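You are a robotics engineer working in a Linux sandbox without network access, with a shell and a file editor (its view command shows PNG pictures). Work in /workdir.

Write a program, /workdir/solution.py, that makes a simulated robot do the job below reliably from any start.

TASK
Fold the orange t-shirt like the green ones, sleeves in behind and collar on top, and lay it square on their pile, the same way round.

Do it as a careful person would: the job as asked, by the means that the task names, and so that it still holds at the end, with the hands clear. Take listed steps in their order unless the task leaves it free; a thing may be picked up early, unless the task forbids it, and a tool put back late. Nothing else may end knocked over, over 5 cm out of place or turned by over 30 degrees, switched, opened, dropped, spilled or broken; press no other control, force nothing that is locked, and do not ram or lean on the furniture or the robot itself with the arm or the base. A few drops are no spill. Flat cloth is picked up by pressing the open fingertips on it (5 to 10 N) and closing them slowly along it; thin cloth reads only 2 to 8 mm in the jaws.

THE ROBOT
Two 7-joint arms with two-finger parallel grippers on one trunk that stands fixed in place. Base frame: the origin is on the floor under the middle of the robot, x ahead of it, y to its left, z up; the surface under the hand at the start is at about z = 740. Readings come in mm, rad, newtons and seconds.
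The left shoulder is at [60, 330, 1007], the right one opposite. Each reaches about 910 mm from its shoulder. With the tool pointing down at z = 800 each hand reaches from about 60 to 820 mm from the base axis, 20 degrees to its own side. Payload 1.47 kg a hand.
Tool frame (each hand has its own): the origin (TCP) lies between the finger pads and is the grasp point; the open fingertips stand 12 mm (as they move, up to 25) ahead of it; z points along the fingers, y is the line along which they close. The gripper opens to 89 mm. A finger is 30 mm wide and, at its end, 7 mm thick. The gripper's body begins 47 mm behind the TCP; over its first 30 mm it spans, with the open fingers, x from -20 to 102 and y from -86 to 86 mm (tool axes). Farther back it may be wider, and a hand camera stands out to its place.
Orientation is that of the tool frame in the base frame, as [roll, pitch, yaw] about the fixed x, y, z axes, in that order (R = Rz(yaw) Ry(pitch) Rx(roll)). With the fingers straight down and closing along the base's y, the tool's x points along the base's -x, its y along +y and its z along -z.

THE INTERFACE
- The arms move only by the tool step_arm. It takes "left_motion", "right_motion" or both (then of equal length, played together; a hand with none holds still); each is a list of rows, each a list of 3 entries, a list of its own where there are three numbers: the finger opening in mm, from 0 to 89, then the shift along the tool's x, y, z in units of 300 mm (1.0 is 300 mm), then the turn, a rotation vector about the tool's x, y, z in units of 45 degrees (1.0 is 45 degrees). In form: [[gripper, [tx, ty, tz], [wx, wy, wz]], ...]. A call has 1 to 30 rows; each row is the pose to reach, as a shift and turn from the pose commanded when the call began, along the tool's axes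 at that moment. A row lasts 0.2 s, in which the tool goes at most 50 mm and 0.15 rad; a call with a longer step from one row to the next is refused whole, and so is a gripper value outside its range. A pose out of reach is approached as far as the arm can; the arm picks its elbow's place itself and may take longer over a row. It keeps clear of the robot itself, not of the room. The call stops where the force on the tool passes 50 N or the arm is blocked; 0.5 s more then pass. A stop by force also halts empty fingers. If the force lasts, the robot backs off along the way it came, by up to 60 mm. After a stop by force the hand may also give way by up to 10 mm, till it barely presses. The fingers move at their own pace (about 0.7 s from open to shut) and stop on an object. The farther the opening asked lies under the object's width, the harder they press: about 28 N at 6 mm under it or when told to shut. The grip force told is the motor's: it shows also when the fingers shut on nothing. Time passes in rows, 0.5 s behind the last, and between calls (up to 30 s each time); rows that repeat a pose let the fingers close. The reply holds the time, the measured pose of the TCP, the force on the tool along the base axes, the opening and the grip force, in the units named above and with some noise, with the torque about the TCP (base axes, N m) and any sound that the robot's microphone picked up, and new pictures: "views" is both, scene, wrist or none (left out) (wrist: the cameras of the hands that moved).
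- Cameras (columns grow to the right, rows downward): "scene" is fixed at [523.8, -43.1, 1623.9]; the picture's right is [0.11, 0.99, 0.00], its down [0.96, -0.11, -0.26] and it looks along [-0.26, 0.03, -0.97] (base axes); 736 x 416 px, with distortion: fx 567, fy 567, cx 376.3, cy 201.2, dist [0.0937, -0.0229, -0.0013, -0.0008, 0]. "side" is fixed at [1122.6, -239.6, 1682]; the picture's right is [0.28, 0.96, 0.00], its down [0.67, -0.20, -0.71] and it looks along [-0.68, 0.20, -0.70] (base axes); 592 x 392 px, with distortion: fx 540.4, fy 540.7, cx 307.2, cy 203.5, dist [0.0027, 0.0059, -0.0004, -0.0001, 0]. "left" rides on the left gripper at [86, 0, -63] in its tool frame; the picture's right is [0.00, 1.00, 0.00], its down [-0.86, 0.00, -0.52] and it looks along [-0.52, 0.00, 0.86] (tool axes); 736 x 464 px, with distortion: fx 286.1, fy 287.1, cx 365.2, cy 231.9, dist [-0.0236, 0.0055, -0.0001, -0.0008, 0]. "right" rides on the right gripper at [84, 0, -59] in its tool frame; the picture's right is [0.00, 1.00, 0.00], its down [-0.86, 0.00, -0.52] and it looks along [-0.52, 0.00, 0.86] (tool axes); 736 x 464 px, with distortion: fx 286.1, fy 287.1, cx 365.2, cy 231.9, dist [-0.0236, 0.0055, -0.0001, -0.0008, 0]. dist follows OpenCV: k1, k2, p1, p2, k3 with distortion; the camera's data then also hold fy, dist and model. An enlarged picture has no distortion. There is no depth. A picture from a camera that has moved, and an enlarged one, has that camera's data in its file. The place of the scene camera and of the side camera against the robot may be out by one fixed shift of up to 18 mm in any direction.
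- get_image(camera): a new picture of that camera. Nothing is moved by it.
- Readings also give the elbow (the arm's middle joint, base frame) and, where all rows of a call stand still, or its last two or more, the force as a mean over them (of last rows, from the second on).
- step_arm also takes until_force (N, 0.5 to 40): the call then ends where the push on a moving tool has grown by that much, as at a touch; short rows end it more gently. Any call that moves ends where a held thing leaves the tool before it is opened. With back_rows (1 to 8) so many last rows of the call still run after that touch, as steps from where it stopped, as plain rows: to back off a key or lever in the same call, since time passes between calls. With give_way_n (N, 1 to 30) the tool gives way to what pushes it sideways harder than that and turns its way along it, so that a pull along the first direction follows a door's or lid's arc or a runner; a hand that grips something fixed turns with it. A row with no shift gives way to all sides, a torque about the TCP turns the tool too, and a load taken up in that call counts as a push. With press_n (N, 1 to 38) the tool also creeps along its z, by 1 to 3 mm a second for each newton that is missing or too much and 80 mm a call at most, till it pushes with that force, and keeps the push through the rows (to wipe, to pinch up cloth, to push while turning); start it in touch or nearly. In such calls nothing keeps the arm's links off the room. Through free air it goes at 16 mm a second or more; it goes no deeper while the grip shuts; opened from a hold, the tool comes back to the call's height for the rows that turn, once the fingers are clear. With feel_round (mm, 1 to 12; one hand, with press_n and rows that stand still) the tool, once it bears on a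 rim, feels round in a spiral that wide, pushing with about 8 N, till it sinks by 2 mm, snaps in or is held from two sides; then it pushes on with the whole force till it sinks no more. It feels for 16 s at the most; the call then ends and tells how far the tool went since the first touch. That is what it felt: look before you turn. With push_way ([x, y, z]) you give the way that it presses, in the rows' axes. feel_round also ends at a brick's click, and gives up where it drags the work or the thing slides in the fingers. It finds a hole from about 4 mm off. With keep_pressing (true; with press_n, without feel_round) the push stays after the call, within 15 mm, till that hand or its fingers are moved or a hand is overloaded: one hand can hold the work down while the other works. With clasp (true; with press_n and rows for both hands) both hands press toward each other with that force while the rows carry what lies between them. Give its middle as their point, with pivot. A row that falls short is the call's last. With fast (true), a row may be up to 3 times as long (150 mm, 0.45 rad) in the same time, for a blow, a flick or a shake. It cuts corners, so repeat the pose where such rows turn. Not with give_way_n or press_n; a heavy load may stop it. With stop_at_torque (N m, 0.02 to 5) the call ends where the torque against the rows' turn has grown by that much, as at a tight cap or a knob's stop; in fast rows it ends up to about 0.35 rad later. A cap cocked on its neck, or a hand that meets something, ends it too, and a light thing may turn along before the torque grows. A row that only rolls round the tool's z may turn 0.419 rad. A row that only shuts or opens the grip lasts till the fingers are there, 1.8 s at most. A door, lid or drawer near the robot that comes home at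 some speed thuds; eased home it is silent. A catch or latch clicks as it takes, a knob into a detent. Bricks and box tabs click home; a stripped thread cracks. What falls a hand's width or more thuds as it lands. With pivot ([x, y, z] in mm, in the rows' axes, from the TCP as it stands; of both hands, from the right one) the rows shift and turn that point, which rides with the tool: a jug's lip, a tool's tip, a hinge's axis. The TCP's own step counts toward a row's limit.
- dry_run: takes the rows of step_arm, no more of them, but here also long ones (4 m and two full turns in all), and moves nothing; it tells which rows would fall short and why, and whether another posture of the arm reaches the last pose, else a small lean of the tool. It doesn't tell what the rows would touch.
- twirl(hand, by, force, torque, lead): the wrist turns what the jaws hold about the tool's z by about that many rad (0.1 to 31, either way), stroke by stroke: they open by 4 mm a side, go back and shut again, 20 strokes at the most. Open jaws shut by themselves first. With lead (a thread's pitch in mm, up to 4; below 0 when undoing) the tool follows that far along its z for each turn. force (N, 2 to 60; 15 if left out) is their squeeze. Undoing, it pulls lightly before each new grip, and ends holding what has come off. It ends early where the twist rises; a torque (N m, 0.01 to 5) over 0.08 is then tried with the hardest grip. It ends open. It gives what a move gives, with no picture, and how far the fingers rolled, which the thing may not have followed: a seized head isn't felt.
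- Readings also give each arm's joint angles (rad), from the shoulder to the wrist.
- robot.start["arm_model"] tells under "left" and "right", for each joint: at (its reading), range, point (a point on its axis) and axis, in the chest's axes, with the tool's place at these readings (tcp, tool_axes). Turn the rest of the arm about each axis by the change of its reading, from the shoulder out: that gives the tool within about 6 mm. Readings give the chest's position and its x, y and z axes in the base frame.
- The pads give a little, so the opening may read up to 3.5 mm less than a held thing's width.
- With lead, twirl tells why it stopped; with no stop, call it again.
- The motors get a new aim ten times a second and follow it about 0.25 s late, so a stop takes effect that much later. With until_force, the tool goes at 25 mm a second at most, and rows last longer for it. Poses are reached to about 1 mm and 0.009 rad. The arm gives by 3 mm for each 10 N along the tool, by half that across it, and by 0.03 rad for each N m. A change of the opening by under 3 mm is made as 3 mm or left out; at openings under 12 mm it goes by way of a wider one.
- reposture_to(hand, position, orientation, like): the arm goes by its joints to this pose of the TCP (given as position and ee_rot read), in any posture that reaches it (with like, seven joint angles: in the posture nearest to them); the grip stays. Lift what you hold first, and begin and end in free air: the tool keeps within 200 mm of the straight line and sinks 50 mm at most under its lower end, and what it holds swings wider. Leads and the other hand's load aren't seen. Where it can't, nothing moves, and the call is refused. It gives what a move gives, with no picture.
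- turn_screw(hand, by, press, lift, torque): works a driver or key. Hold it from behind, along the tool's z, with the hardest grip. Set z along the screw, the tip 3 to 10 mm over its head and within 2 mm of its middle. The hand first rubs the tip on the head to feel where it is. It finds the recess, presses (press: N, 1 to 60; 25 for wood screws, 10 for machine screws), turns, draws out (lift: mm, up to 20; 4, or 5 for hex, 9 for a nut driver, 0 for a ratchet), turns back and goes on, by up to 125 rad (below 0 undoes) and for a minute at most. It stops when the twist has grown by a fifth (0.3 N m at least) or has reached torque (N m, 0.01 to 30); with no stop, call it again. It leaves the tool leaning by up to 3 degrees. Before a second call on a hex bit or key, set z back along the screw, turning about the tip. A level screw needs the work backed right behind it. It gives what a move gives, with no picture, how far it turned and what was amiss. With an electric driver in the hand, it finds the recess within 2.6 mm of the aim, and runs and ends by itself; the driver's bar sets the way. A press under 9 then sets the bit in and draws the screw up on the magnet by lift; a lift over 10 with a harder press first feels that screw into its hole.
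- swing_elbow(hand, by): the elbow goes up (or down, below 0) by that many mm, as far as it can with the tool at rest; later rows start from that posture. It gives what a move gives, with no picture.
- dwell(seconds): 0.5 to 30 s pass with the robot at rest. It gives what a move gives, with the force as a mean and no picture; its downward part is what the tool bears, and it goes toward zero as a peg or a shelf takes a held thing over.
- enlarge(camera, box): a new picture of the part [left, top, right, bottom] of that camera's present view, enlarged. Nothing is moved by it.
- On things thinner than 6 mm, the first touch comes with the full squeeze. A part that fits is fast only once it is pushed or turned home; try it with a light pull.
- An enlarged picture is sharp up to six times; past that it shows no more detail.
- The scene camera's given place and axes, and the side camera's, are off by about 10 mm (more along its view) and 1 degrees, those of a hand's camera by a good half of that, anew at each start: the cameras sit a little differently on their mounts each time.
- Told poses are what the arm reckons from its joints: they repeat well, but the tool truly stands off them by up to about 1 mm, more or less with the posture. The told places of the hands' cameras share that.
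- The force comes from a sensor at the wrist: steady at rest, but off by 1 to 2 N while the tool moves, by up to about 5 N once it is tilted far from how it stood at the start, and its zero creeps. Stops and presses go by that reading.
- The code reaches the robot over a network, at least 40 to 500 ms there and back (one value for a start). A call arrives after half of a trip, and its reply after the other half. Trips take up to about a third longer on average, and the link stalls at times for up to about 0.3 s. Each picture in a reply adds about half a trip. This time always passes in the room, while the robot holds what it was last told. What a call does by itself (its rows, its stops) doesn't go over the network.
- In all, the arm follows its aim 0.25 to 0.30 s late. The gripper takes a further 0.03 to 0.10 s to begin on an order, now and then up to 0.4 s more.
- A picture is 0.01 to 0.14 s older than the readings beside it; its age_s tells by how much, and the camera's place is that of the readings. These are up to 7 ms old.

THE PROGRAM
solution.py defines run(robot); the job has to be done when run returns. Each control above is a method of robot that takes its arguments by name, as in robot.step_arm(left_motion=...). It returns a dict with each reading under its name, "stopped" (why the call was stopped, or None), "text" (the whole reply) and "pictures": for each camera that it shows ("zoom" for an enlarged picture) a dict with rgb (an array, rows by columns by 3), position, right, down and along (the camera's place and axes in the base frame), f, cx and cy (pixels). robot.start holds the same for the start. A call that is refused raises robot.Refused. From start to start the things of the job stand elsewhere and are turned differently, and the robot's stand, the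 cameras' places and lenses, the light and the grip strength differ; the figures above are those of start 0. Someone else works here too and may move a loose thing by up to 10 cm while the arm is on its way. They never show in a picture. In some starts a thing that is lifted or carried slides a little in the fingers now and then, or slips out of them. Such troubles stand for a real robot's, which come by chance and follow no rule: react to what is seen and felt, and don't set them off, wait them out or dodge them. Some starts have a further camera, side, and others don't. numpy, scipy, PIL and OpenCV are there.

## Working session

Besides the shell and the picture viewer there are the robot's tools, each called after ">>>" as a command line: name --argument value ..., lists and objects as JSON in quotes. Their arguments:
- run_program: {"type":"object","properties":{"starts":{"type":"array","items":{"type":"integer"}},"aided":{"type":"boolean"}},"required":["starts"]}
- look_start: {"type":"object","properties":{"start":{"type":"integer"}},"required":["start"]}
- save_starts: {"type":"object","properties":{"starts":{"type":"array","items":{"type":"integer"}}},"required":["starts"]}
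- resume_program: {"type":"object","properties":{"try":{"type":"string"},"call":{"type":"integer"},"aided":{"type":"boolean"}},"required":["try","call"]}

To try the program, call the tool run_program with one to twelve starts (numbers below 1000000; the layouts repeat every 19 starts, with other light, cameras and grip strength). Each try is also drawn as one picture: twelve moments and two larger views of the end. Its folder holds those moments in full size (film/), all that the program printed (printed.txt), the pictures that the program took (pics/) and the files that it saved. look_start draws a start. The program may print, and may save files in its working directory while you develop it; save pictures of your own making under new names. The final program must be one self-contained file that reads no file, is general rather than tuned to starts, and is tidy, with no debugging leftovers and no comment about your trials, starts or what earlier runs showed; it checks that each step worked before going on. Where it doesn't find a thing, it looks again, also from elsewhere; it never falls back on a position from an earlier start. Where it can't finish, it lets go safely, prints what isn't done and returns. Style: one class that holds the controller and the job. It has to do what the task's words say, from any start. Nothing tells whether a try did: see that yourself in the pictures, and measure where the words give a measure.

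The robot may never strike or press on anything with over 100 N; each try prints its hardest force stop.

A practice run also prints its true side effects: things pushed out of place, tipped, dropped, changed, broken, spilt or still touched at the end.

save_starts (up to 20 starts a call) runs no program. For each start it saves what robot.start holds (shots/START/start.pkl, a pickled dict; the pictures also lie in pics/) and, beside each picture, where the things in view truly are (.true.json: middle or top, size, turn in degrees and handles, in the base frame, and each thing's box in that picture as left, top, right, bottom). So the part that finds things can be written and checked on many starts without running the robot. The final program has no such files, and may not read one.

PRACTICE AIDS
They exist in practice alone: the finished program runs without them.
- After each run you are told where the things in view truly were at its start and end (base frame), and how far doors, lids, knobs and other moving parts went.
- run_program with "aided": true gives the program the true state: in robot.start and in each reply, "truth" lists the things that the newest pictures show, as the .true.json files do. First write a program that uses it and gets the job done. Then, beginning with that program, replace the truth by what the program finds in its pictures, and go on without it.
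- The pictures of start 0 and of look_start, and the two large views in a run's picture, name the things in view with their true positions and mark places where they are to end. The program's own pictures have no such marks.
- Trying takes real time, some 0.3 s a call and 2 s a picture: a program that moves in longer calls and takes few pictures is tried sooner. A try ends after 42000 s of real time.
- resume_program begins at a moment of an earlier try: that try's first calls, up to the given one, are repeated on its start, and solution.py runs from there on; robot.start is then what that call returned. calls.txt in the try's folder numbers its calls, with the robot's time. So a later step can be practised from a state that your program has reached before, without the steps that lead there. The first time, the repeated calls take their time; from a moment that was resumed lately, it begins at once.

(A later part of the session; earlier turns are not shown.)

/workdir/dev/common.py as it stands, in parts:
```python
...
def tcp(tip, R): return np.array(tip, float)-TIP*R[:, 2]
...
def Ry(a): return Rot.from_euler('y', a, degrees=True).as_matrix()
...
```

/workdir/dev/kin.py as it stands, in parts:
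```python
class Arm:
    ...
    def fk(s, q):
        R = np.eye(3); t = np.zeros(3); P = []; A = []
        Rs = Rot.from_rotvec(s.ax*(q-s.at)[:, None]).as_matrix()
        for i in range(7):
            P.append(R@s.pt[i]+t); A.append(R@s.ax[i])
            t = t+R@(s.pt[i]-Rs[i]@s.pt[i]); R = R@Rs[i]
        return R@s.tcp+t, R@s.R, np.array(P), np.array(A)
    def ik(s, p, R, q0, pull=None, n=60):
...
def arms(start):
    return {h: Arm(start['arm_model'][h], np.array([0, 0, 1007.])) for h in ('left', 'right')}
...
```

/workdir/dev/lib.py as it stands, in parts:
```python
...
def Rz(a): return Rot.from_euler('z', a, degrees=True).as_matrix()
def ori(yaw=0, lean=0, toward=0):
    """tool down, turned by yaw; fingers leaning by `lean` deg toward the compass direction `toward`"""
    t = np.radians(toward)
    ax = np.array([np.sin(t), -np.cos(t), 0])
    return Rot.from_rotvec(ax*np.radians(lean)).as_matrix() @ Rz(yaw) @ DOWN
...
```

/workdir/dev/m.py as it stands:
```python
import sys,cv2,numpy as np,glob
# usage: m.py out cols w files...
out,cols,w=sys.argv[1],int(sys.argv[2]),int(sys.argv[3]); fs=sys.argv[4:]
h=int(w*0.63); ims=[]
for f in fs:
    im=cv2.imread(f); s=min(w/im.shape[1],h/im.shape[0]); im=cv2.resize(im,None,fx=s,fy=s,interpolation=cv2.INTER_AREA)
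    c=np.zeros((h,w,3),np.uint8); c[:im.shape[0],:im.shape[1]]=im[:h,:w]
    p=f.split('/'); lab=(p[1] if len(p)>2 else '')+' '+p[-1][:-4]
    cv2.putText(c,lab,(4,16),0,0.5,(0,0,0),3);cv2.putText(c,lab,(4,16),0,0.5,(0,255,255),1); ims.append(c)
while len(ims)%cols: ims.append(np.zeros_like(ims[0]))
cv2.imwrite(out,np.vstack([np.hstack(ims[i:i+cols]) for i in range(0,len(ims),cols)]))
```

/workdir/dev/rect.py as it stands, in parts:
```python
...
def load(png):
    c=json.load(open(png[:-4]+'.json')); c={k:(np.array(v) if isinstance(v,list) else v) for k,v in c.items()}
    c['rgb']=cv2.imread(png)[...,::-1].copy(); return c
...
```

View /workdir/runs/010_start7/film.png

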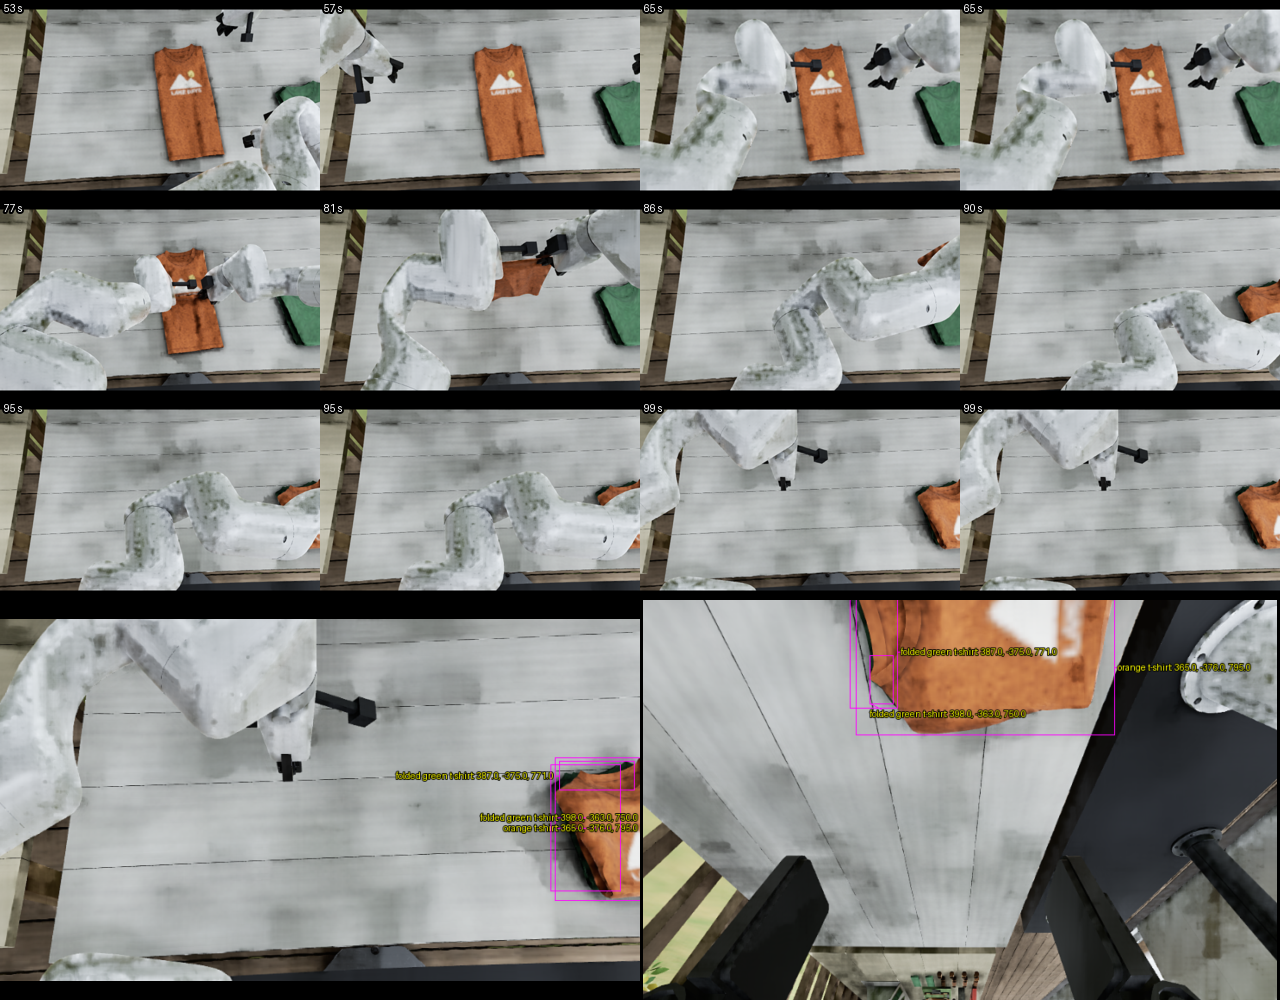

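View /workdir/viz/a.png

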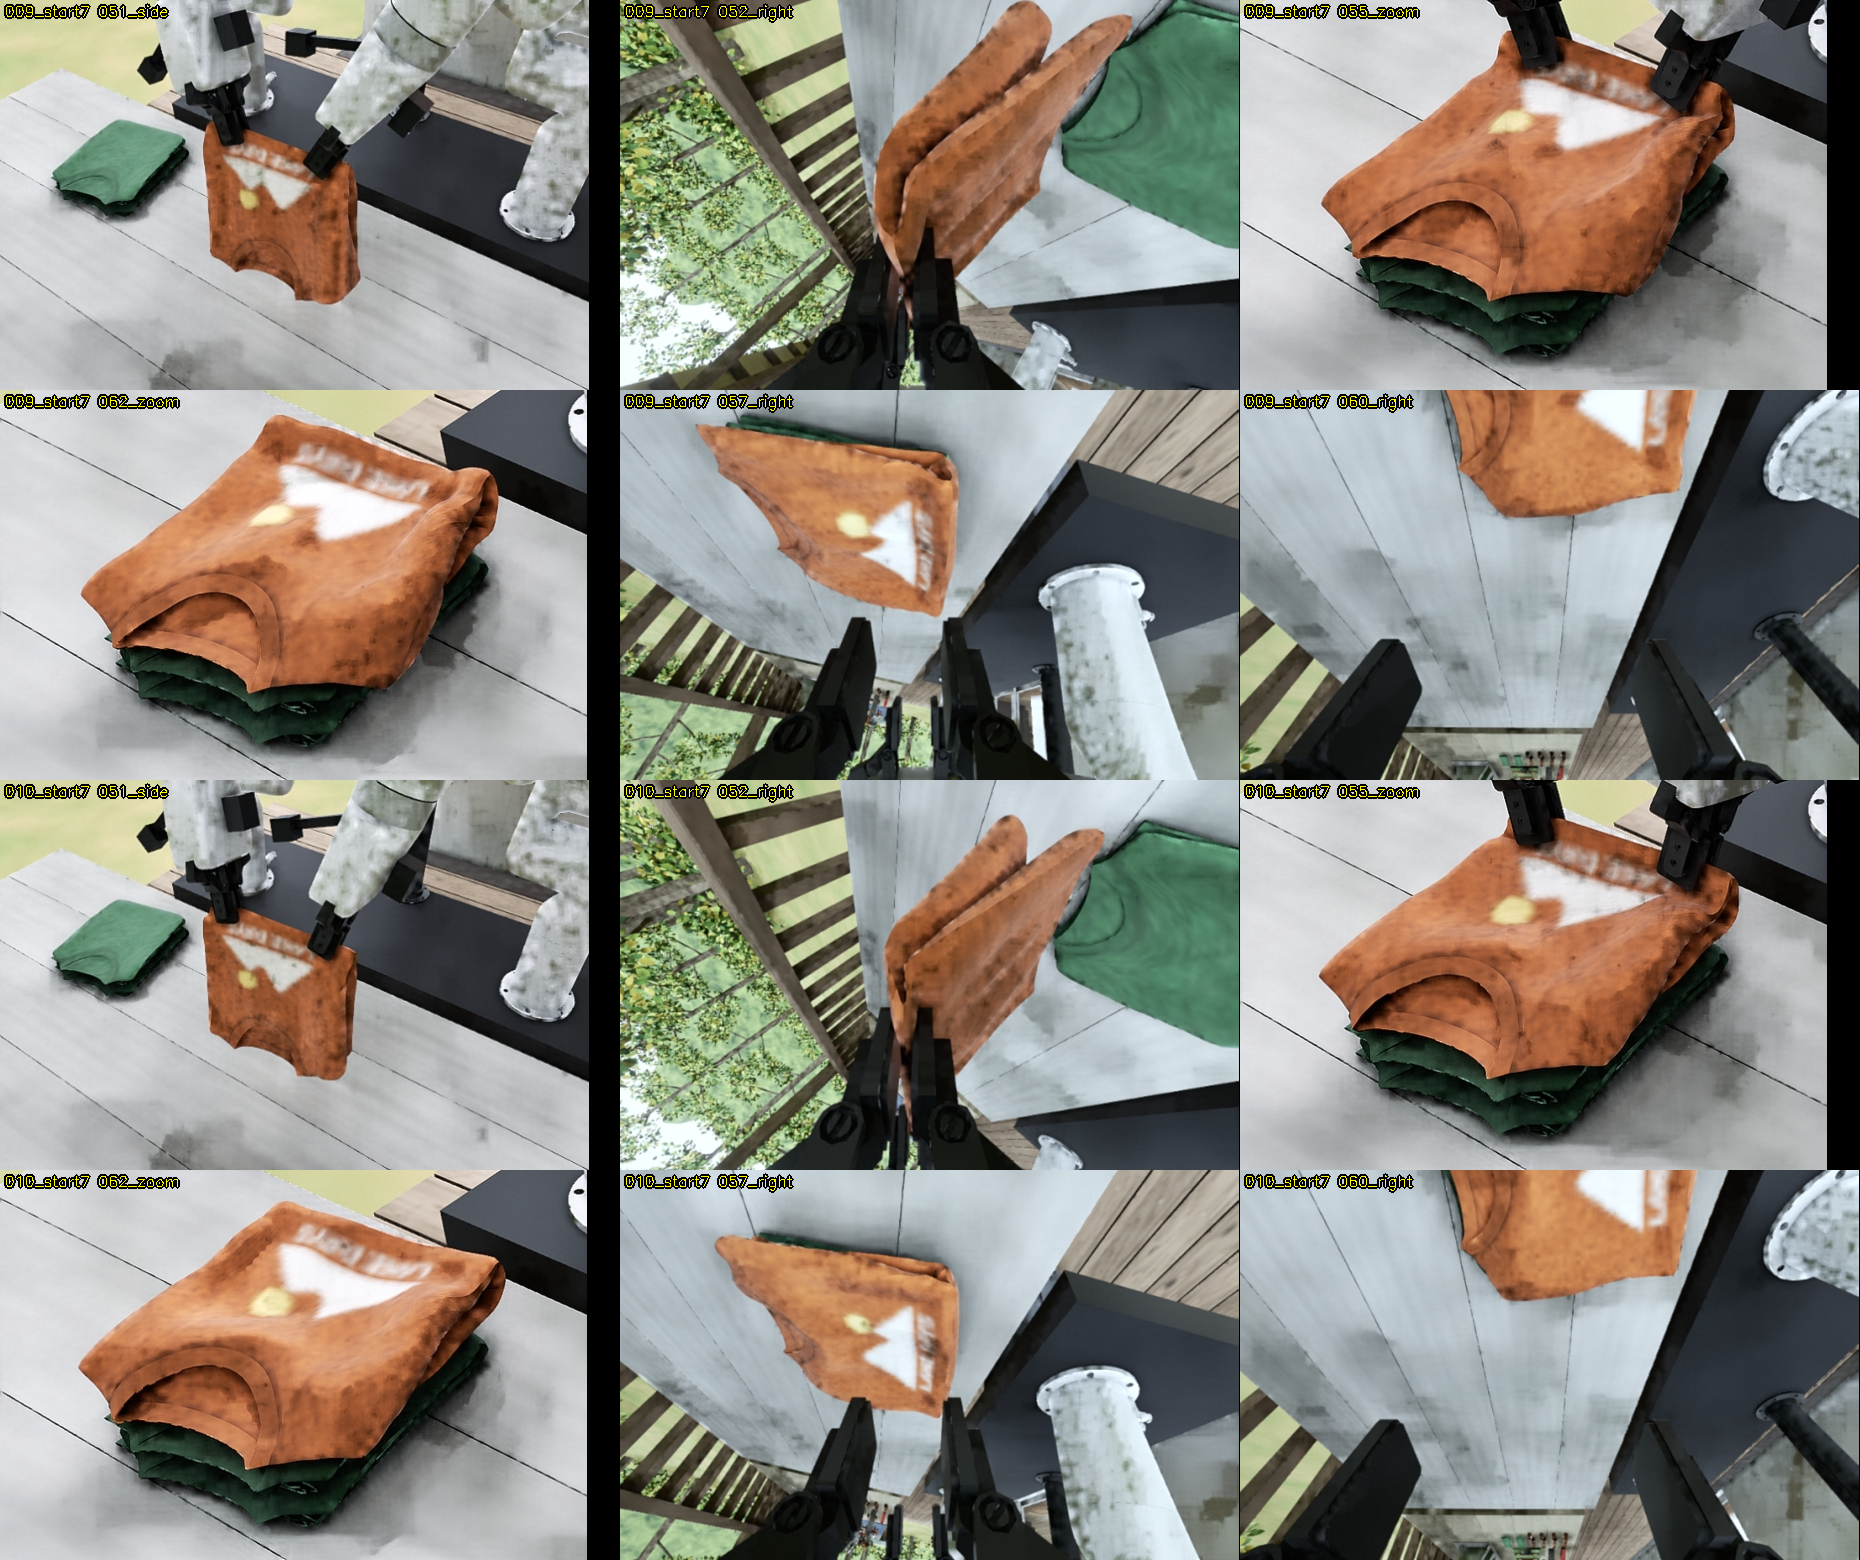

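```bash
cd /workdir && cat runs/010_start7/printed.txt | cut -c1-260; cat runs/010_start7/calls.txt | cut -c1-150; cat dev/queue.txt; nproc; free -g
```

```text
VARIANT V=(60,60), lean=(15,18), w0=44, pitch_end=20, start=125, end=-98
like left [0.02, -0.19, 0.23, 2.4, 0.38, 0.87, -1.48] 0.11403962273244964
[reposture] t=59.1 real=1 stop=None
     left [448.1, 184.5, 924.3] F [-0.1, 0.2, 0.0] w 50.0 gf 0.1 q [0.023, -0.194, 0.223, 2.403, 0.377, 0.876, -1.471] elb [53.9, 319.0, 1304.1]
     right [451.2, -300.1, 999.9] F [0.1, -0.5, -0.4] w 49.6 gf 0.1 q [0.113, -0.279, -0.035, 2.234, -0.007, 1.187, -3.06] elb [29.9, -335.1, 1303.0]
like right [0.21, 0.04, 0.25, 2.18, 0.38, 0.85, 1.7] 0.10493939685178244
[reposture] t=65.2 real=5 stop=None
     left [448.1, 184.5, 924.2] F [0.0, 0.4, -0.1] w 50.0 gf 0.0 q [0.024, -0.194, 0.222, 2.403, 0.377, 0.874, -1.473] elb [53.9, 319.0, 1304.1]
     right [472.3, -68.9, 923.4] F [0.5, -0.4, -0.4] w 49.6 gf 0.0 q [0.157, 0.04, 0.302, 2.175, 0.384, 0.853, 1.689] elb [117.9, -304.8, 1298.0]
[above] t=66.9 real=9 stop=None
     left [454.2, 123.8, 774.4] F [0.1, 0.2, 0.3] w 44.1 gf 0.0 q [0.11, 0.243, 0.321, 2.438, 0.443, 0.375, -1.461] elb [176.1, 300.0, 1279.0]
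     right [466.3, -9.1, 774.1] F [-0.2, -0.4, -0.4] w 43.5 gf 0.1 q [0.276, 0.422, 0.337, 2.19, 0.339, 0.424, 1.752] elb [215.1, -267.8, 1254.1]
[pinch] t=77.2 real=107 stop=None
     left [456.7, 121.6, 772.0] F [0.5, 0.6, 7.0] w 7.6 gf 11.9 q [0.117, 0.255, 0.321, 2.435, 0.436, 0.356, -1.454] elb [179.1, 298.9, 1278.1]
     right [467.5, -5.8, 771.6] F [-1.7, -1.3, 8.4] w 7.2 gf 27.7 q [0.284, 0.433, 0.335, 2.187, 0.342, 0.405, 1.754] elb [216.1, -266.0, 1251.9]
[lift] t=81.2 real=146 stop=None
     left [447.6, 126.0, 1051.5] F [0.4, -1.0, -0.2] w 7.6 gf 12.2 q [0.106, -0.422, 0.29, 2.306, 0.291, 0.915, -1.258] elb [-15.1, 323.1, 1295.0]
     right [461.3, -10.5, 1050.1] F [-0.1, 1.0, -0.4] w 6.8 gf 27.9 q [0.278, -0.168, 0.326, 2.101, 0.265, 0.843, 1.908] elb [55.2, -314.0, 1303.8]
[{'name': 'orange t-shirt', 'centre': [462.0, 61.0, 939.0], 'corners': [[413.0, 150.0, 833.0], [434.0, -38.0, 832.0], [509.0, -29.0, 843.0], [482.0, 169.0, 866.0]], 'top_z': 1046.0, 'own_corners': [[447.0, 117.0, 827.0], [460.0, 8.0, 825.0], [469.0, 75.0, 892.
[carry] t=85.6 real=188 stop=None
     left [483.2, -288.7, 1051.9] F [0.3, -0.8, -0.3] w 7.2 gf 11.6 q [0.738, 0.735, 0.661, 1.098, -1.141, 1.157, 0.033] elb [205.8, 153.0, 1197.1]
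     right [508.1, -423.8, 1049.5] F [-0.7, 0.3, -0.3] w 6.8 gf 27.7 q [0.18, -0.405, -0.56, 2.356, 0.595, 0.803, 0.545] elb [-8.0, -371.0, 1294.0]
[{'name': 'orange t-shirt', 'centre': [520.0, -348.0, 946.0], 'corners': [[473.0, -261.0, 835.0], [511.0, -450.0, 833.0], [580.0, -439.0, 858.0], [541.0, -238.0, 866.0]], 'top_z': 1048.0, 'own_corners': [[505.0, -297.0, 832.0], [523.0, -400.0, 829.0], [524.0, 
[lay] t=89.8 real=234 stop=None
     left [270.7, -327.7, 829.4] F [0.2, 0.0, 0.5] w 7.2 gf 11.4 q [0.836, 0.867, 0.714, 1.456, -1.115, 0.946, 0.518] elb [201.9, 122.0, 1166.0]
     right [294.3, -460.5, 827.4] F [-0.5, -0.2, 0.0] w 6.5 gf 27.5 q [-0.202, -0.466, -0.667, 2.906, 0.276, 0.712, 0.316] elb [-39.2, -342.9, 1287.1]
[open] t=92.4 real=260 stop=None
     left [271.0, -328.0, 828.6] F [-0.1, 0.3, 0.3] w 30.4 gf 0.1 q [0.836, 0.869, 0.712, 1.454, -1.115, 0.946, 0.518] elb [201.9, 122.0, 1166.0]
     right [294.2, -460.4, 827.5] F [-0.2, -0.5, -0.3] w 29.6 gf 0.0 q [-0.204, -0.466, -0.667, 2.906, 0.276, 0.712, 0.318] elb [-39.2, -342.9, 1287.1]
[away] t=94.9 real=271 stop=None
     left [264.0, -298.3, 945.3] F [0.1, 0.3, 0.2] w 30.4 gf 0.1 q [0.606, 0.67, 0.941, 1.527, -0.829, 1.026, 0.326] elb [205.9, 178.0, 1217.1]
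     right [298.9, -490.1, 944.9] F [-0.1, -0.3, -0.6] w 29.6 gf 0.1 q [-0.293, -0.546, -0.483, 2.567, 0.096, 1.21, 0.634] elb [-55.0, -321.1, 1281.9]
[{'name': 'orange t-shirt', 'centre': [365.0, -376.0, 795.0], 'corners': [[258.0, -295.0, 805.0], [294.0, -486.0, 811.0], [487.0, -463.0, 799.0], [438.0, -253.0, 789.0]], 'top_z': 820.0, 'own_corners': [[446.0, -311.0, 788.0], [462.0, -415.0, 795.0], [411.0, -
[clear] t=98.5 real=275 stop=None
     left [451.0, 199.7, 999.4] F [-0.3, 0.0, 0.3] w 50.4 gf 0.0 q [-1.361, 0.737, 1.995, 2.124, -0.66, 1.414, -0.696] elb [144.0, 497.0, 1238.0]
     right [399.0, -299.9, 1020.8] F [0.2, -0.9, -0.7] w 88.7 gf 0.0 q [-0.14, -0.48, 0.098, 2.346, 0.225, 1.285, 1.452] elb [-27.1, -313.1, 1291.0]
RESULT corners [[-113, 101, 805], [-111, -93, 811], [83, -104, 799], [71, 111, 789]] own [[69, 53, 788], [67, -52, 795], [28, 23, 790], [15, 8, 786]] neck [89, -7, 783] top 820.0 open 0.31
1 1.6 s step_arm
2 4.3 s step_arm
3 8.7 s step_arm
4 11.9 s step_arm
5 12.1 s enlarge
6 14.2 s step_arm
7 14.4 s enlarge
8 16.9 s step_arm
9 17.1 s enlarge
10 18.5 s step_arm
11 21.8 s step_arm
12 21.9 s enlarge
13 26.1 s step_arm
14 26.3 s get_image
15 28.7 s reposture_to
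16 31.1 s step_arm
17 33.4 s step_arm
18 38.6 s step_arm
19 42.0 s step_arm
20 42.1 s get_image
21 42.2 s enlarge
22 44.3 s step_arm
23 44.5 s get_image
24 44.6 s enlarge
25 47.1 s step_arm
26 47.2 s get_image
27 47.3 s enlarge
28 49.5 s step_arm
29 52.6 s step_arm
30 52.8 s get_image
31 52.9 s enlarge
32 56.7 s step_arm
33 59.1 s reposture_to
34 65.2 s reposture_to
35 66.9 s step_arm
36 77.2 s step_arm
37 77.4 s get_image
38 81.2 s step_arm
39 81.3 s get_image
40 85.6 s step_arm
41 89.8 s step_arm
42 90.0 s get_image
43 90.0 s enlarge
44 92.4 s step_arm
45 94.9 s step_arm
46 95.1 s get_image
47 95.1 s enlarge
48 98.5 s step_arm
49 98.7 s get_image
50 98.8 s enlarge
V=(52,52), lean=(25,25), w0=50, pitch_end=20, start=125, end=-98
V=(60,60), lean=(15,18), w0=44, pitch_end=20, start=125, end=-98
2
               total        used        free      shared  buff/cache   available
Mem:               3           0           3           0           0           3
Swap:              0           0           0
```

```bash
cd /workdir && cat > dev/layouts.py <<'E'
import json,glob,numpy as np,pickle
L={}
for i in range(19):
    T={}
    for f in glob.glob(f'/workdir/shots/{i}/pics/*.true.json'):
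        for t in json.load(open(f))['things']:
            k=t['name'] if 'orange' in t['name'] else ('top' if t['centre'][2]>762 else 'low') if 'green' in t['name'] else t['name']
            T[k]=t
    s=T['orange t-shirt']; c=np.array(s['own_corners']); o=(c[0]+c[1])/2; d=np.array(s['neck'])-o
    p=T.get('top')
    L[i]=dict(o=o[:2],yaw=np.degrees(np.arctan2(d[1],d[0])),pc=np.array(p['centre'][:2]),pyaw=p['yaw']+90,size=p['size'],len=np.linalg.norm(d),w=np.linalg.norm(c[0]-c[1]),names=list(T))
if __name__=='__main__':
    for i,l in L.items():
        a=np.radians(l['yaw']); R=np.array([[np.cos(a),np.sin(a)],[-np.sin(a),np.cos(a)]])
        b=np.radians(l['pyaw']); Q=np.array([[np.cos(b),-np.sin(b)],[np.sin(b),np.cos(b)]])
        cs=[R@(l['pc']+Q@[u,v]-l['o']) for u,v in [(-115,95),(115,95)]]
        print(i,l['o'],round(l['yaw'],1),l['pc'],l['pyaw'],l['size'],round(l['len']),round(l['w']),'pile left corners in shirt frame',np.round(cs).tolist(),len(l['names']))
E
python3 dev/layouts.py; python3 - <<'E'
import pickle,numpy as np
np.set_printoptions(precision=3,suppress=True,linewidth=200)
for i in (0,7):
    s=pickle.load(open(f'/workdir/shots/{i}/start.pkl','rb'))
    print([k for k in s]); print(s['text'][:1500] if i==0 else '')
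    for h in ('left','right'):
        m=s['arm_model'][h]
        if i==0:
            for k,v in m.items(): print(h,k,np.array(v).tolist())
print({k:(v if k!='rgb' else v.shape) for k,v in s['pictures']['right'].items()})
for i in range(19):
    s=pickle.load(open(f'/workdir/shots/{i}/start.pkl','rb'))
    print(i,s['left_position'],s['right_position'],s['chest position'],list(s['pictures']),s['left_ee_rot'],s['right_ee_rot'])
E
```

```text
0 [263.5 -55.5] 2.2 [ 347. -464.] 1.0 [189.0, 229.0, 21.0] 435 333 pile left corners in shirt frame [[-45.0, -314.0], [185.0, -319.0]] 3
1 [277.  96.] 7.0 [ 430. -374.] -19.0 [189.0, 229.0, 21.0] 434 332 pile left corners in shirt frame [[33.0, -349.0], [240.0, -450.0]] 3
2 [267.5  54.5] -6.0 [ 386. -438.] 11.0 [189.0, 229.0, 21.0] 435 333 pile left corners in shirt frame [[32.0, -420.0], [252.0, -353.0]] 3
3 [229.  -72.5] 2.4 [ 417. -433.] -19.0 [189.0, 229.0, 21.0] 434 333 pile left corners in shirt frame [[100.0, -238.0], [314.0, -322.0]] 3
4 [248.5  -1.5] 6.8 [ 405. -422.] -14.0 [189.0, 229.0, 21.0] 435 333 pile left corners in shirt frame [[32.0, -306.0], [247.0, -388.0]] 3
5 [239.  -22.5] 5.7 [ 442. -404.] -14.0 [189.0, 229.0, 21.0] 434 333 pile left corners in shirt frame [[88.0, -272.0], [304.0, -349.0]] 3
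6 [253. -35.] 10.1 [ 376. -467.] 3.0 [189.0, 229.0, 21.0] 435 333 pile left corners in shirt frame [[-57.0, -338.0], [171.0, -367.0]] 3
7 [239.   29.5] 3.0 [ 387. -375.] 10.0 [189.0, 229.0, 21.0] 435 333 pile left corners in shirt frame [[1.0, -331.0], [229.0, -303.0]] 3
8 [223.    8.5] 6.0 [ 445. -378.] -26.0 [189.0, 229.0, 21.0] 434 333 pile left corners in shirt frame [[133.0, -266.0], [328.0, -388.0]] 3
9 [252. 147.] 4.2 [ 433. -343.] -19.0 [189.0, 229.0, 21.0] 434 333 pile left corners in shirt frame [[76.0, -369.0], [288.0, -460.0]] 2
10 [273.5  79. ] -1.5 [ 344. -434.] -1.0 [189.0, 229.0, 21.0] 435 332 pile left corners in shirt frame [[-32.0, -417.0], [198.0, -415.0]] 3
11 [251.5  64.5] -5.2 [ 400. -414.] -26.0 [189.0, 229.0, 21.0] 434 332 pile left corners in shirt frame [[118.0, -333.0], [333.0, -415.0]] 3
12 [294.5  79. ] 15.2 [ 383. -262.] -11.0 [189.0, 229.0, 21.0] 435 334 pile left corners in shirt frame [[-65.0, -216.0], [141.0, -318.0]] 3
13 [319.5  52. ] 7.1 [ 542. -356.] 17.0 [189.0, 229.0, 21.0] 434 333 pile left corners in shirt frame [[40.0, -359.0], [267.0, -319.0]] 3
14 [263.5  21.5] 10.8 [ 403. -360.] -11.0 [189.0, 229.0, 21.0] 434 333 pile left corners in shirt frame [[-6.0, -270.0], [207.0, -355.0]] 3
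15 [242.  -34.5] 5.7 [ 418. -399.] 36.0 [189.0, 229.0, 21.0] 434 333 pile left corners in shirt frame [[-9.0, -356.0], [190.0, -240.0]] 3
16 [261.  -81.5] 6.3 [ 375. -366.] 0.0 [189.0, 229.0, 21.0] 435 333 pile left corners in shirt frame [[-22.0, -188.0], [207.0, -213.0]] 3
17 [265.   56.5] -6.3 [ 392. -405.] 11.0 [189.0, 229.0, 21.0] 435 333 pile left corners in shirt frame [[39.0, -388.0], [258.0, -320.0]] 3
18 [251.   47.5] -0.7 [ 401. -374.] -9.0 [189.0, 229.0, 21.0] 434 333 pile left corners in shirt frame [[55.0, -309.0], [283.0, -342.0]] 3
['stopped', 'text', 'clock', 'left_position', 'left_ee_rot', 'left_contact_force', 'left_wrist_torque', 'left_gripper_width', 'left_gripper_force', 'left_joint angles', 'left_elbow', 'right_position', 'right_ee_rot', 'right_contact_force', 'right_wrist_torque', 'right_gripper_width', 'right_gripper_force', 'right_joint angles', 'right_elbow', 'chest position', 'chest axes', 'pictures', 'arm_model']
clock: 0.0
left_position: [425.2, 181.6, 1062.5]
left_ee_rot: [3.141, 0.0, 3.14]
left_contact_force: [0.0, 0.0, 0.0]
left_wrist_torque: [0.0, 0.0, 0.0]
left_gripper_width: 88.8
left_gripper_force: 0.0
left_joint angles: [0.681, -0.298, -0.253, 2.061, -0.075, 1.37, -2.688]
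left_elbow: [39.0, 364.0, 1302.1]
right_position: [592.8, -268.3, 980.2]
right_ee_rot: [3.141, 0.0, -3.14]
right_contact_force: [0.0, 0.0, 0.0]
right_wrist_torque: [0.0, 0.0, 0.0]
right_gripper_width: 88.8
right_gripper_force: 0.0
right_joint angles: [-0.974, 0.705, 1.456, 1.693, -0.712, 1.403, -2.553]
right_elbow: [212.1, -461.9, 1225.9]
chest position: [-0.1, 0.0, 1007.0]
chest axes: [[1.0, 0.0004, 0.0], [-0.0004, 1.0, 0.0], [0.0, 0.0, 1.0]]
left at [0.68138, -0.29828, -0.25237, 2.06193, -0.07522, 1.36956, -2.68851]
left range [[-3.05433, 3.05433], [-2.02458, 2.05949], [-3.05433, 3.05433], [-0.05236, 3.15905], [-3.05433, 3.05433], [-1.65806, 3.10669], [-3.05433, 3.05433]]
left point [[60.0, 330.0, 0.0], [60.0, 330.0, 0.0], [-6.9, 384.2, 280.1], [39.1, 363.8, 295.0], [357.0, 214.9, 302.3], [357.0, 214.9, 302.3], [425.3, 181.5, 205.3]]
left axis [[0.0, 0.0, -1.0], [0.6298, 0.7768, 0.0], [0.2283, -0.1851, -0.9558], [0.4245, 0.9025, -0.0734], [-0.8803, 0.4303, 0.1998], [0.4392, 0.8984, 0.0003], [-0.0002, -0.0002, 1.0]]
left slides [False, False, False, False, False, False, False]
left tcp [425.4, 181.5, 55.5]
left tool_axes [[-1.0, 0.0016, -0.0002], [0.0016, 1.0, 0.0002], [0.0002, 0.0002, -1.0]]
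right at [-0.97459, 0.70476, 1.45578, 1.69349, -0.71175, 1.40342, -2.55377]
right range [[-3.05433, 3.05433], [-2.02458, 2.05949], [-3.05433, 3.05433], [-0.05236, 3.15905], [-3.05433, 3.05433], [-1.65806, 3.10669], [-3.05433, 3.05433]]
right point [[60.0, -330.0, 0.0], [60.0, -330.0, 0.0], [166.6, -487.1, 223.2], [212.3, -461.6, 219.3], [529.4, -310.8, 220.0], [529.4, -310.8, 220.0], [592.6, -268.6, 123.0]]
right axis [[0.0, 0.0, 1.0], [0.8275, 0.5614, 0.0], [0.3637, -0.5361, 0.7617], [-0.3299, 0.6906, 0.6436], [0.8201, 0.5474, -0.167], [-0.5552, 0.8317, -0.0005], [0.0, -0.0007, -1.0]]
right slides [False, False, False, False, False, False, False]
right tcp [592.6, -268.7, -26.8]
right tool_axes [[-1.0, -0.0009, 0.0], [-0.0009, 1.0, -0.0007], [0.0, -0.0007, -1.0]]
['stopped', 'text', 'clock', 'left_position', 'left_ee_rot', 'left_contact_force', 'left_wrist_torque', 'left_gripper_width', 'left_gripper_force', 'left_joint angles', 'left_elbow', 'right_position', 'right_ee_rot', 'right_contact_force', 'right_wrist_torque', 'right_gripper_width', 'right_gripper_force', 'right_joint angles', 'right_elbow', 'chest position', 'chest axes', 'pictures', 'arm_model']

{'position': array([ 344.9, -172.7, 1073.5]), 'right': array([0.001, 1.   , 0.002]), 'down': array([ 0.856, -0.002,  0.518]), 'along': array([ 0.518,  0.001, -0.856]), 'f': 286.1, 'cx': 365.2, 'cy': 231.9, 'fy': 287.1, 'dist': array([-0.024,  0.005, -0.   , -0.001,  0.   ]), 'model': 'radial', 'age_s': 0.027, 'rgb': (464, 736, 3)}
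0 [425.2, 181.6, 1062.5] [592.8, -268.3, 980.2] [-0.1, 0.0, 1007.0] ['scene', 'right', 'left', 'side'] [3.141, 0.0, 3.14] [3.141, 0.0, -3.14]
1 [376.5, 269.3, 1082.1] [434.2, -159.9, 1057.3] [0.0, 0.0, 1007.0] ['scene', 'right', 'left', 'side'] [3.141, -0.002, -3.14] [3.142, 0.002, -3.141]
2 [427.5, 178.6, 1078.3] [418.7, -196.5, 1046.3] [0.0, -0.0, 1007.1] ['scene', 'right', 'left', 'side'] [-3.14, 0.0, -3.138] [-3.14, 0.002, -3.14]
3 [516.3, 155.4, 978.2] [427.7, -176.4, 1041.1] [-0.1, 0.1, 1007.0] ['scene', 'right', 'left', 'side'] [-3.141, 0.0, 3.141] [-3.141, -0.002, 3.14]
4 [437.3, 151.3, 1007.6] [431.2, -169.7, 1009.4] [0.1, -0.1, 1006.8] ['scene', 'right', 'left', 'side'] [-3.141, 0.0, -3.142] [-3.141, 0.004, -3.138]
5 [446.2, 123.7, 1056.0] [580.3, -261.9, 974.6] [0.1, 0.0, 1007.0] ['scene', 'right', 'left', 'side'] [3.14, 0.002, 3.14] [-3.142, 0.0, 3.141]
6 [422.4, 189.7, 1043.2] [396.6, -239.3, 1081.8] [0.0, -0.0, 1007.0] ['scene', 'right', 'left', 'side'] [3.141, 0.0, -3.14] [3.141, 0.0, 3.141]
7 [571.4, 329.8, 1023.6] [429.8, -172.2, 1009.5] [-0.1, 0.1, 1007.0] ['scene', 'right', 'left', 'side'] [-3.141, 0.0, -3.14] [3.141, 0.0, -3.142]
8 [582.2, 317.2, 1003.5] [444.6, -129.3, 1057.9] [-0.1, -0.0, 1007.1] ['scene', 'right', 'left', 'side'] [3.142, 0.0, -3.142] [3.141, 0.0, 3.141]
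9 [369.6, 278.3, 1081.1] [507.9, -25.8, 1074.9] [-0.1, -0.0, 1007.0] ['scene', 'right', 'left', 'side'] [-3.142, 0.0, -3.141] [3.142, 0.0, -3.14]
10 [552.9, 328.6, 983.5] [443.8, -131.7, 1028.2] [-0.0, 0.1, 1007.3] ['scene', 'right', 'left', 'side'] [3.141, 0.002, -3.14] [3.142, 0.0, 3.141]
11 [442.5, 135.4, 1015.7] [406.0, -221.2, 1053.5] [0.0, 0.1, 1006.9] ['scene', 'right', 'left', 'side'] [3.142, 0.0, -3.142] [-3.141, 0.0, -3.14]
12 [421.6, 343.4, 1033.6] [552.1, -74.7, 1028.4] [0.1, 0.1, 1006.9] ['scene', 'right', 'left', 'side'] [3.142, 0.0, -3.14] [-3.142, 0.0, -3.14]
13 [396.1, 239.7, 1076.3] [443.3, -133.1, 992.5] [0.1, -0.1, 1007.0] ['scene', 'right', 'left', 'side'] [-3.141, 0.002, -3.14] [-3.142, 0.0, 3.141]
14 [428.0, 175.8, 1060.8] [482.0, -230.7, 1006.9] [-0.1, -0.1, 1007.0] ['scene', 'right', 'left', 'side'] [-3.141, 0.0, 3.141] [-3.141, 0.0, 3.141]
15 [429.4, 172.2, 1035.9] [430.4, -169.2, 1036.3] [0.1, -0.1, 1006.9] ['scene', 'right', 'left', 'side'] [3.142, 0.0, -3.14] [-3.141, 0.0, -3.14]
16 [449.4, 110.1, 1055.9] [520.3, -320.1, 998.9] [-0.1, 0.0, 1006.8] ['scene', 'right', 'left', 'side'] [3.142, 0.0, 3.141] [3.142, 0.0, 3.141]
17 [433.0, 164.1, 1064.6] [568.6, -298.4, 1017.0] [0.1, 0.0, 1007.2] ['scene', 'right', 'left', 'side'] [3.142, 0.0, 3.141] [3.142, 0.001, 3.14]
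18 [417.5, 201.1, 1033.2] [442.8, -135.7, 1041.6] [-0.1, -0.0, 1007.1] ['scene', 'right', 'left', 'side'] [3.141, 0.002, -3.14] [3.142, 0.0, 3.14]
```

```bash
cd /workdir && python3 dev/m.py viz/a.png 5 380 $(for i in $(seq 0 18); do echo shots/$i/pics/000_right.png; done)
```

```text
(no output)
```

View /workdir/viz/a.png

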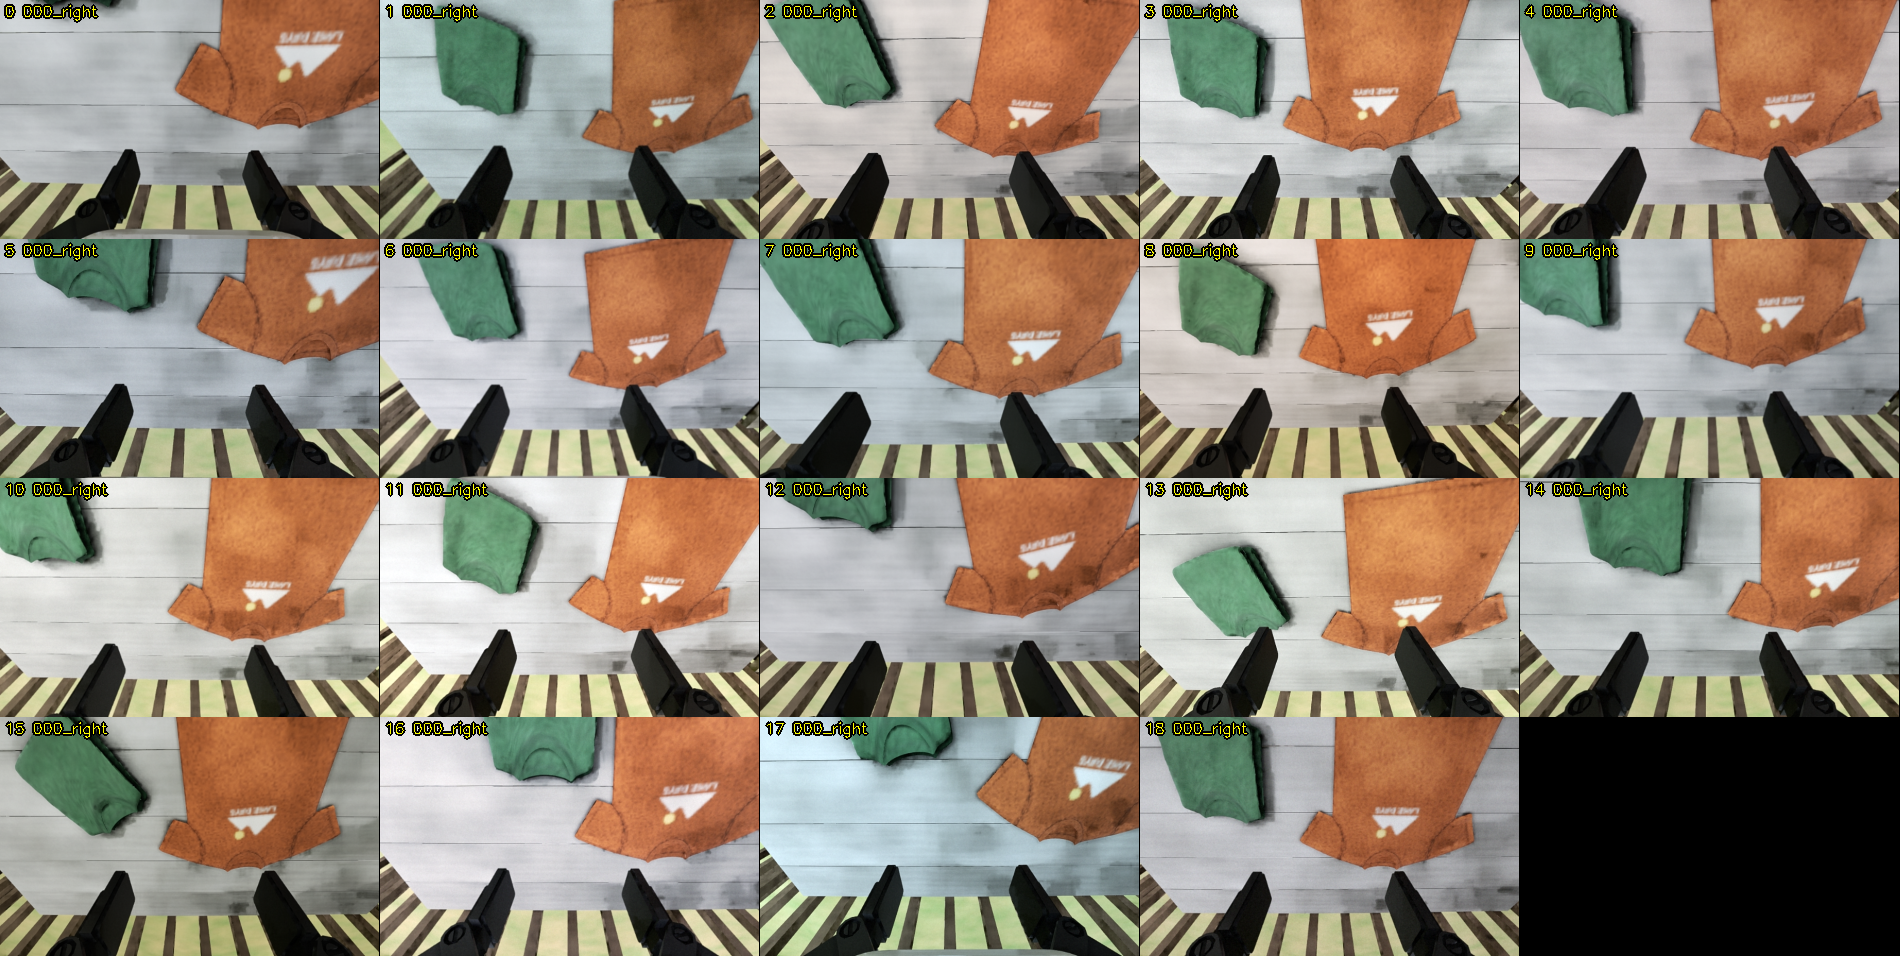

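```bash
cd /workdir && cat > dev/reach.py <<'E'
import sys; sys.path.insert(0,'/workdir/dev')
for f in ('lib','kin','common'): exec(open(f'/workdir/dev/{f}.py').read())
from layouts import L
A=arms(pickle.load(open('/workdir/shots/7/start.pkl','rb')))
def pose(h,o,yaw,u,z,V,lean,pitch):
    s=1 if h=='left' else -1
    R=Rz(yaw)@Ry(-pitch)@ori(90,lean,-90*s)
    return tcp(np.r_[o,0]+Rz(yaw)@[u,s*V,0]+[0,0,z],R),R
def best(h,p,R):
    sg=-1 if h=='left' else 1
    az=np.arctan2(p[1]-A[h].pt[0][1],p[0]-60)*sg; b=None
    for out in (0.3,):
      for j7 in (0,):
        seed=np.array([az-out,0.4,out,1.9,0,1.0,j7])
        q,e,r=A[h].ik(p,R,seed,pull=np.array([1,.1,1,0,.3,0,0]),n=100)
        if b is None or e+100*r<b[0]: b=(e+100*r,q)
    q=b[1]; P=A[h].fk(q)[2]
    return b[0],q,np.linalg.norm(P[4]-P[0])
if __name__=='__main__':
  np.set_printoptions(precision=2)
  for i,l in L.items():
    s=f"{i:2d} "
    for (u,z,lean,pitch) in [(125,1030,15,40),(125,1030,30,40),(125,1030,40,50),(-98,806,15,20),(-98,806,30,20),(-98,806,40,30)]:
        e,q,d=best('left',*pose('left',l['pc'],l['pyaw'],u,z,58,lean,pitch))
        s+=f"| e{e:4.0f} d{d:4.0f} j4 {q[3]:.2f} "
    e,q,d=best('right',*pose('right',l['pc'],l['pyaw'],-98,806,58,18,20))
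    print(s,'R',round(e),q)
E
python3 dev/reach.py
```

```text
 0 | e  19 d 643 j4 0.12 | e   0 d 621 j4 0.99 | e   0 d 594 j4 1.23 | e   0 d 607 j4 1.12 | e   0 d 559 j4 1.47 | e   0 d 553 j4 1.50  R 0 [-1.25 -0.3   0.13  2.8   0.62  0.91 -0.09]
 1 | e   0 d 646 j4 0.60 | e   0 d 622 j4 0.98 | e   0 d 594 j4 1.23 | e   0 d 507 j4 1.76 | e   0 d 470 j4 1.93 | e   0 d 446 j4 2.03  R 23 [-0.53 -0.73  0.14  3.13  0.91  0.56  0.69]
 2 | e  13 d 647 j4 0.24 | e   0 d 608 j4 1.12 | e   0 d 580 j4 1.34 | e   0 d 618 j4 1.02 | e   0 d 567 j4 1.42 | e   0 d 555 j4 1.49  R 0 [-1.1  -0.18  0.15  2.69  0.61  0.89 -0.08]
 3 | e  37 d 644 j4 0.15 | e  16 d 649 j4 0.34 | e   0 d 632 j4 0.85 | e   0 d 555 j4 1.49 | e   0 d 517 j4 1.70 | e   0 d 488 j4 1.84  R 0 [-0.82 -0.56  0.12  3.05  0.88  0.64  0.41]
 4 | e  18 d 645 j4 0.20 | e   0 d 634 j4 0.82 | e   0 d 604 j4 1.15 | e   0 d 548 j4 1.53 | e   0 d 504 j4 1.77 | e   0 d 475 j4 1.90  R 0 [-0.87 -0.56  0.11  3.04  0.83  0.71  0.33]
 5 | e  20 d 644 j4 0.17 | e   0 d 640 j4 0.72 | e   0 d 611 j4 1.09 | e   0 d 544 j4 1.56 | e   0 d 502 j4 1.78 | e   0 d 474 j4 1.91  R 0 [-0.71 -0.48  0.14  2.99  0.93  0.61  0.41]
 6 | e  31 d 643 j4 0.13 | e   0 d 632 j4 0.85 | e   0 d 604 j4 1.15 | e   0 d 620 j4 1.00 | e   0 d 571 j4 1.39 | e   0 d 563 j4 1.44  R 0 [-1.18 -0.22  0.15  2.73  0.64  0.88 -0.06]
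 7 | e   0 d 610 j4 1.10 | e   0 d 559 j4 1.47 | e   0 d 538 j4 1.59 | e   0 d 557 j4 1.48 | e   0 d 512 j4 1.73 | e   0 d 505 j4 1.76  R 0 [-0.91 -0.38  0.11  2.88  0.69  0.85  0.02]
 8 | e  19 d 647 j4 0.25 | e   2 d 649 j4 0.43 | e   0 d 627 j4 0.92 | e   0 d 511 j4 1.73 | e   0 d 488 j4 1.85 | e   0 d 460 j4 1.97  R 35 [-0.39 -0.72  0.18  3.13  0.97  0.43  0.89]
 9 | e   0 d 624 j4 0.96 | e   0 d 600 j4 1.18 | e   0 d 574 j4 1.37 | e   0 d 480 j4 1.88 | e   0 d 445 j4 2.04 | e   0 d 425 j4 2.12  R 66 [-0.38 -0.84  0.18  3.13  0.9   0.54  0.88]
10 | e   0 d 643 j4 0.66 | e   0 d 598 j4 1.20 | e   0 d 575 j4 1.37 | e   0 d 574 j4 1.38 | e   0 d 528 j4 1.64 | e   0 d 501 j4 1.78  R 0 [-1.18 -0.45  0.1   2.92  0.64  0.91 -0.03]
11 | e  23 d 645 j4 0.17 | e   4 d 648 j4 0.32 | e   0 d 627 j4 0.92 | e   0 d 525 j4 1.66 | e   0 d 495 j4 1.81 | e   0 d 469 j4 1.93  R 82 [-0.74 -0.96  0.15  3.13  0.8   0.72  0.75]
12 | e   0 d 528 j4 1.64 | e   0 d 491 j4 1.83 | e   0 d 461 j4 1.97 | e   0 d 403 j4 2.21 | e   0 d 350 j4 2.41 | e   0 d 325 j4 2.51  R 168 [-0.25 -1.99  0.2   3.13  0.53  1.54  1.42]
13 | e  15 d 645 j4 0.19 | e   0 d 615 j4 1.05 | e   0 d 589 j4 1.27 | e   0 d 604 j4 1.15 | e   0 d 556 j4 1.49 | e   0 d 550 j4 1.52  R 0 [-0.69  0.08  0.22  2.43  0.7   0.74  0.2 ]
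14 | e   0 d 613 j4 1.07 | e   0 d 579 j4 1.34 | e   0 d 546 j4 1.55 | e   0 d 497 j4 1.80 | e   0 d 448 j4 2.02 | e   0 d 421 j4 2.14  R 29 [-0.66 -0.79  0.1   3.13  0.8   0.72  0.52]
15 | e  11 d 648 j4 0.30 | e   0 d 594 j4 1.23 | e   0 d 558 j4 1.47 | e  22 d 643 j4 0.13 | e   0 d 617 j4 1.03 | e   0 d 603 j4 1.16  R 0 [-0.94  0.06  0.2   2.41  0.46  0.98 -0.17]
16 | e   0 d 600 j4 1.19 | e   0 d 555 j4 1.49 | e   0 d 542 j4 1.57 | e   0 d 519 j4 1.69 | e   0 d 481 j4 1.88 | e   0 d 466 j4 1.95  R 0 [-0.86 -0.64  0.07  3.06  0.71  0.84  0.2 ]
17 | e   0 d 636 j4 0.80 | e   0 d 584 j4 1.30 | e   0 d 559 j4 1.47 | e   0 d 589 j4 1.27 | e   0 d 540 j4 1.58 | e   0 d 531 j4 1.63  R 0 [-1.   -0.26  0.14  2.78  0.66  0.87 -0.04]
18 | e   0 d 622 j4 0.98 | e   0 d 585 j4 1.30 | e   0 d 552 j4 1.51 | e   0 d 512 j4 1.73 | e   0 d 464 j4 1.95 | e   0 d 437 j4 2.07  R 0 [-0.73 -0.69  0.08  3.11  0.79  0.73  0.4 ]
```

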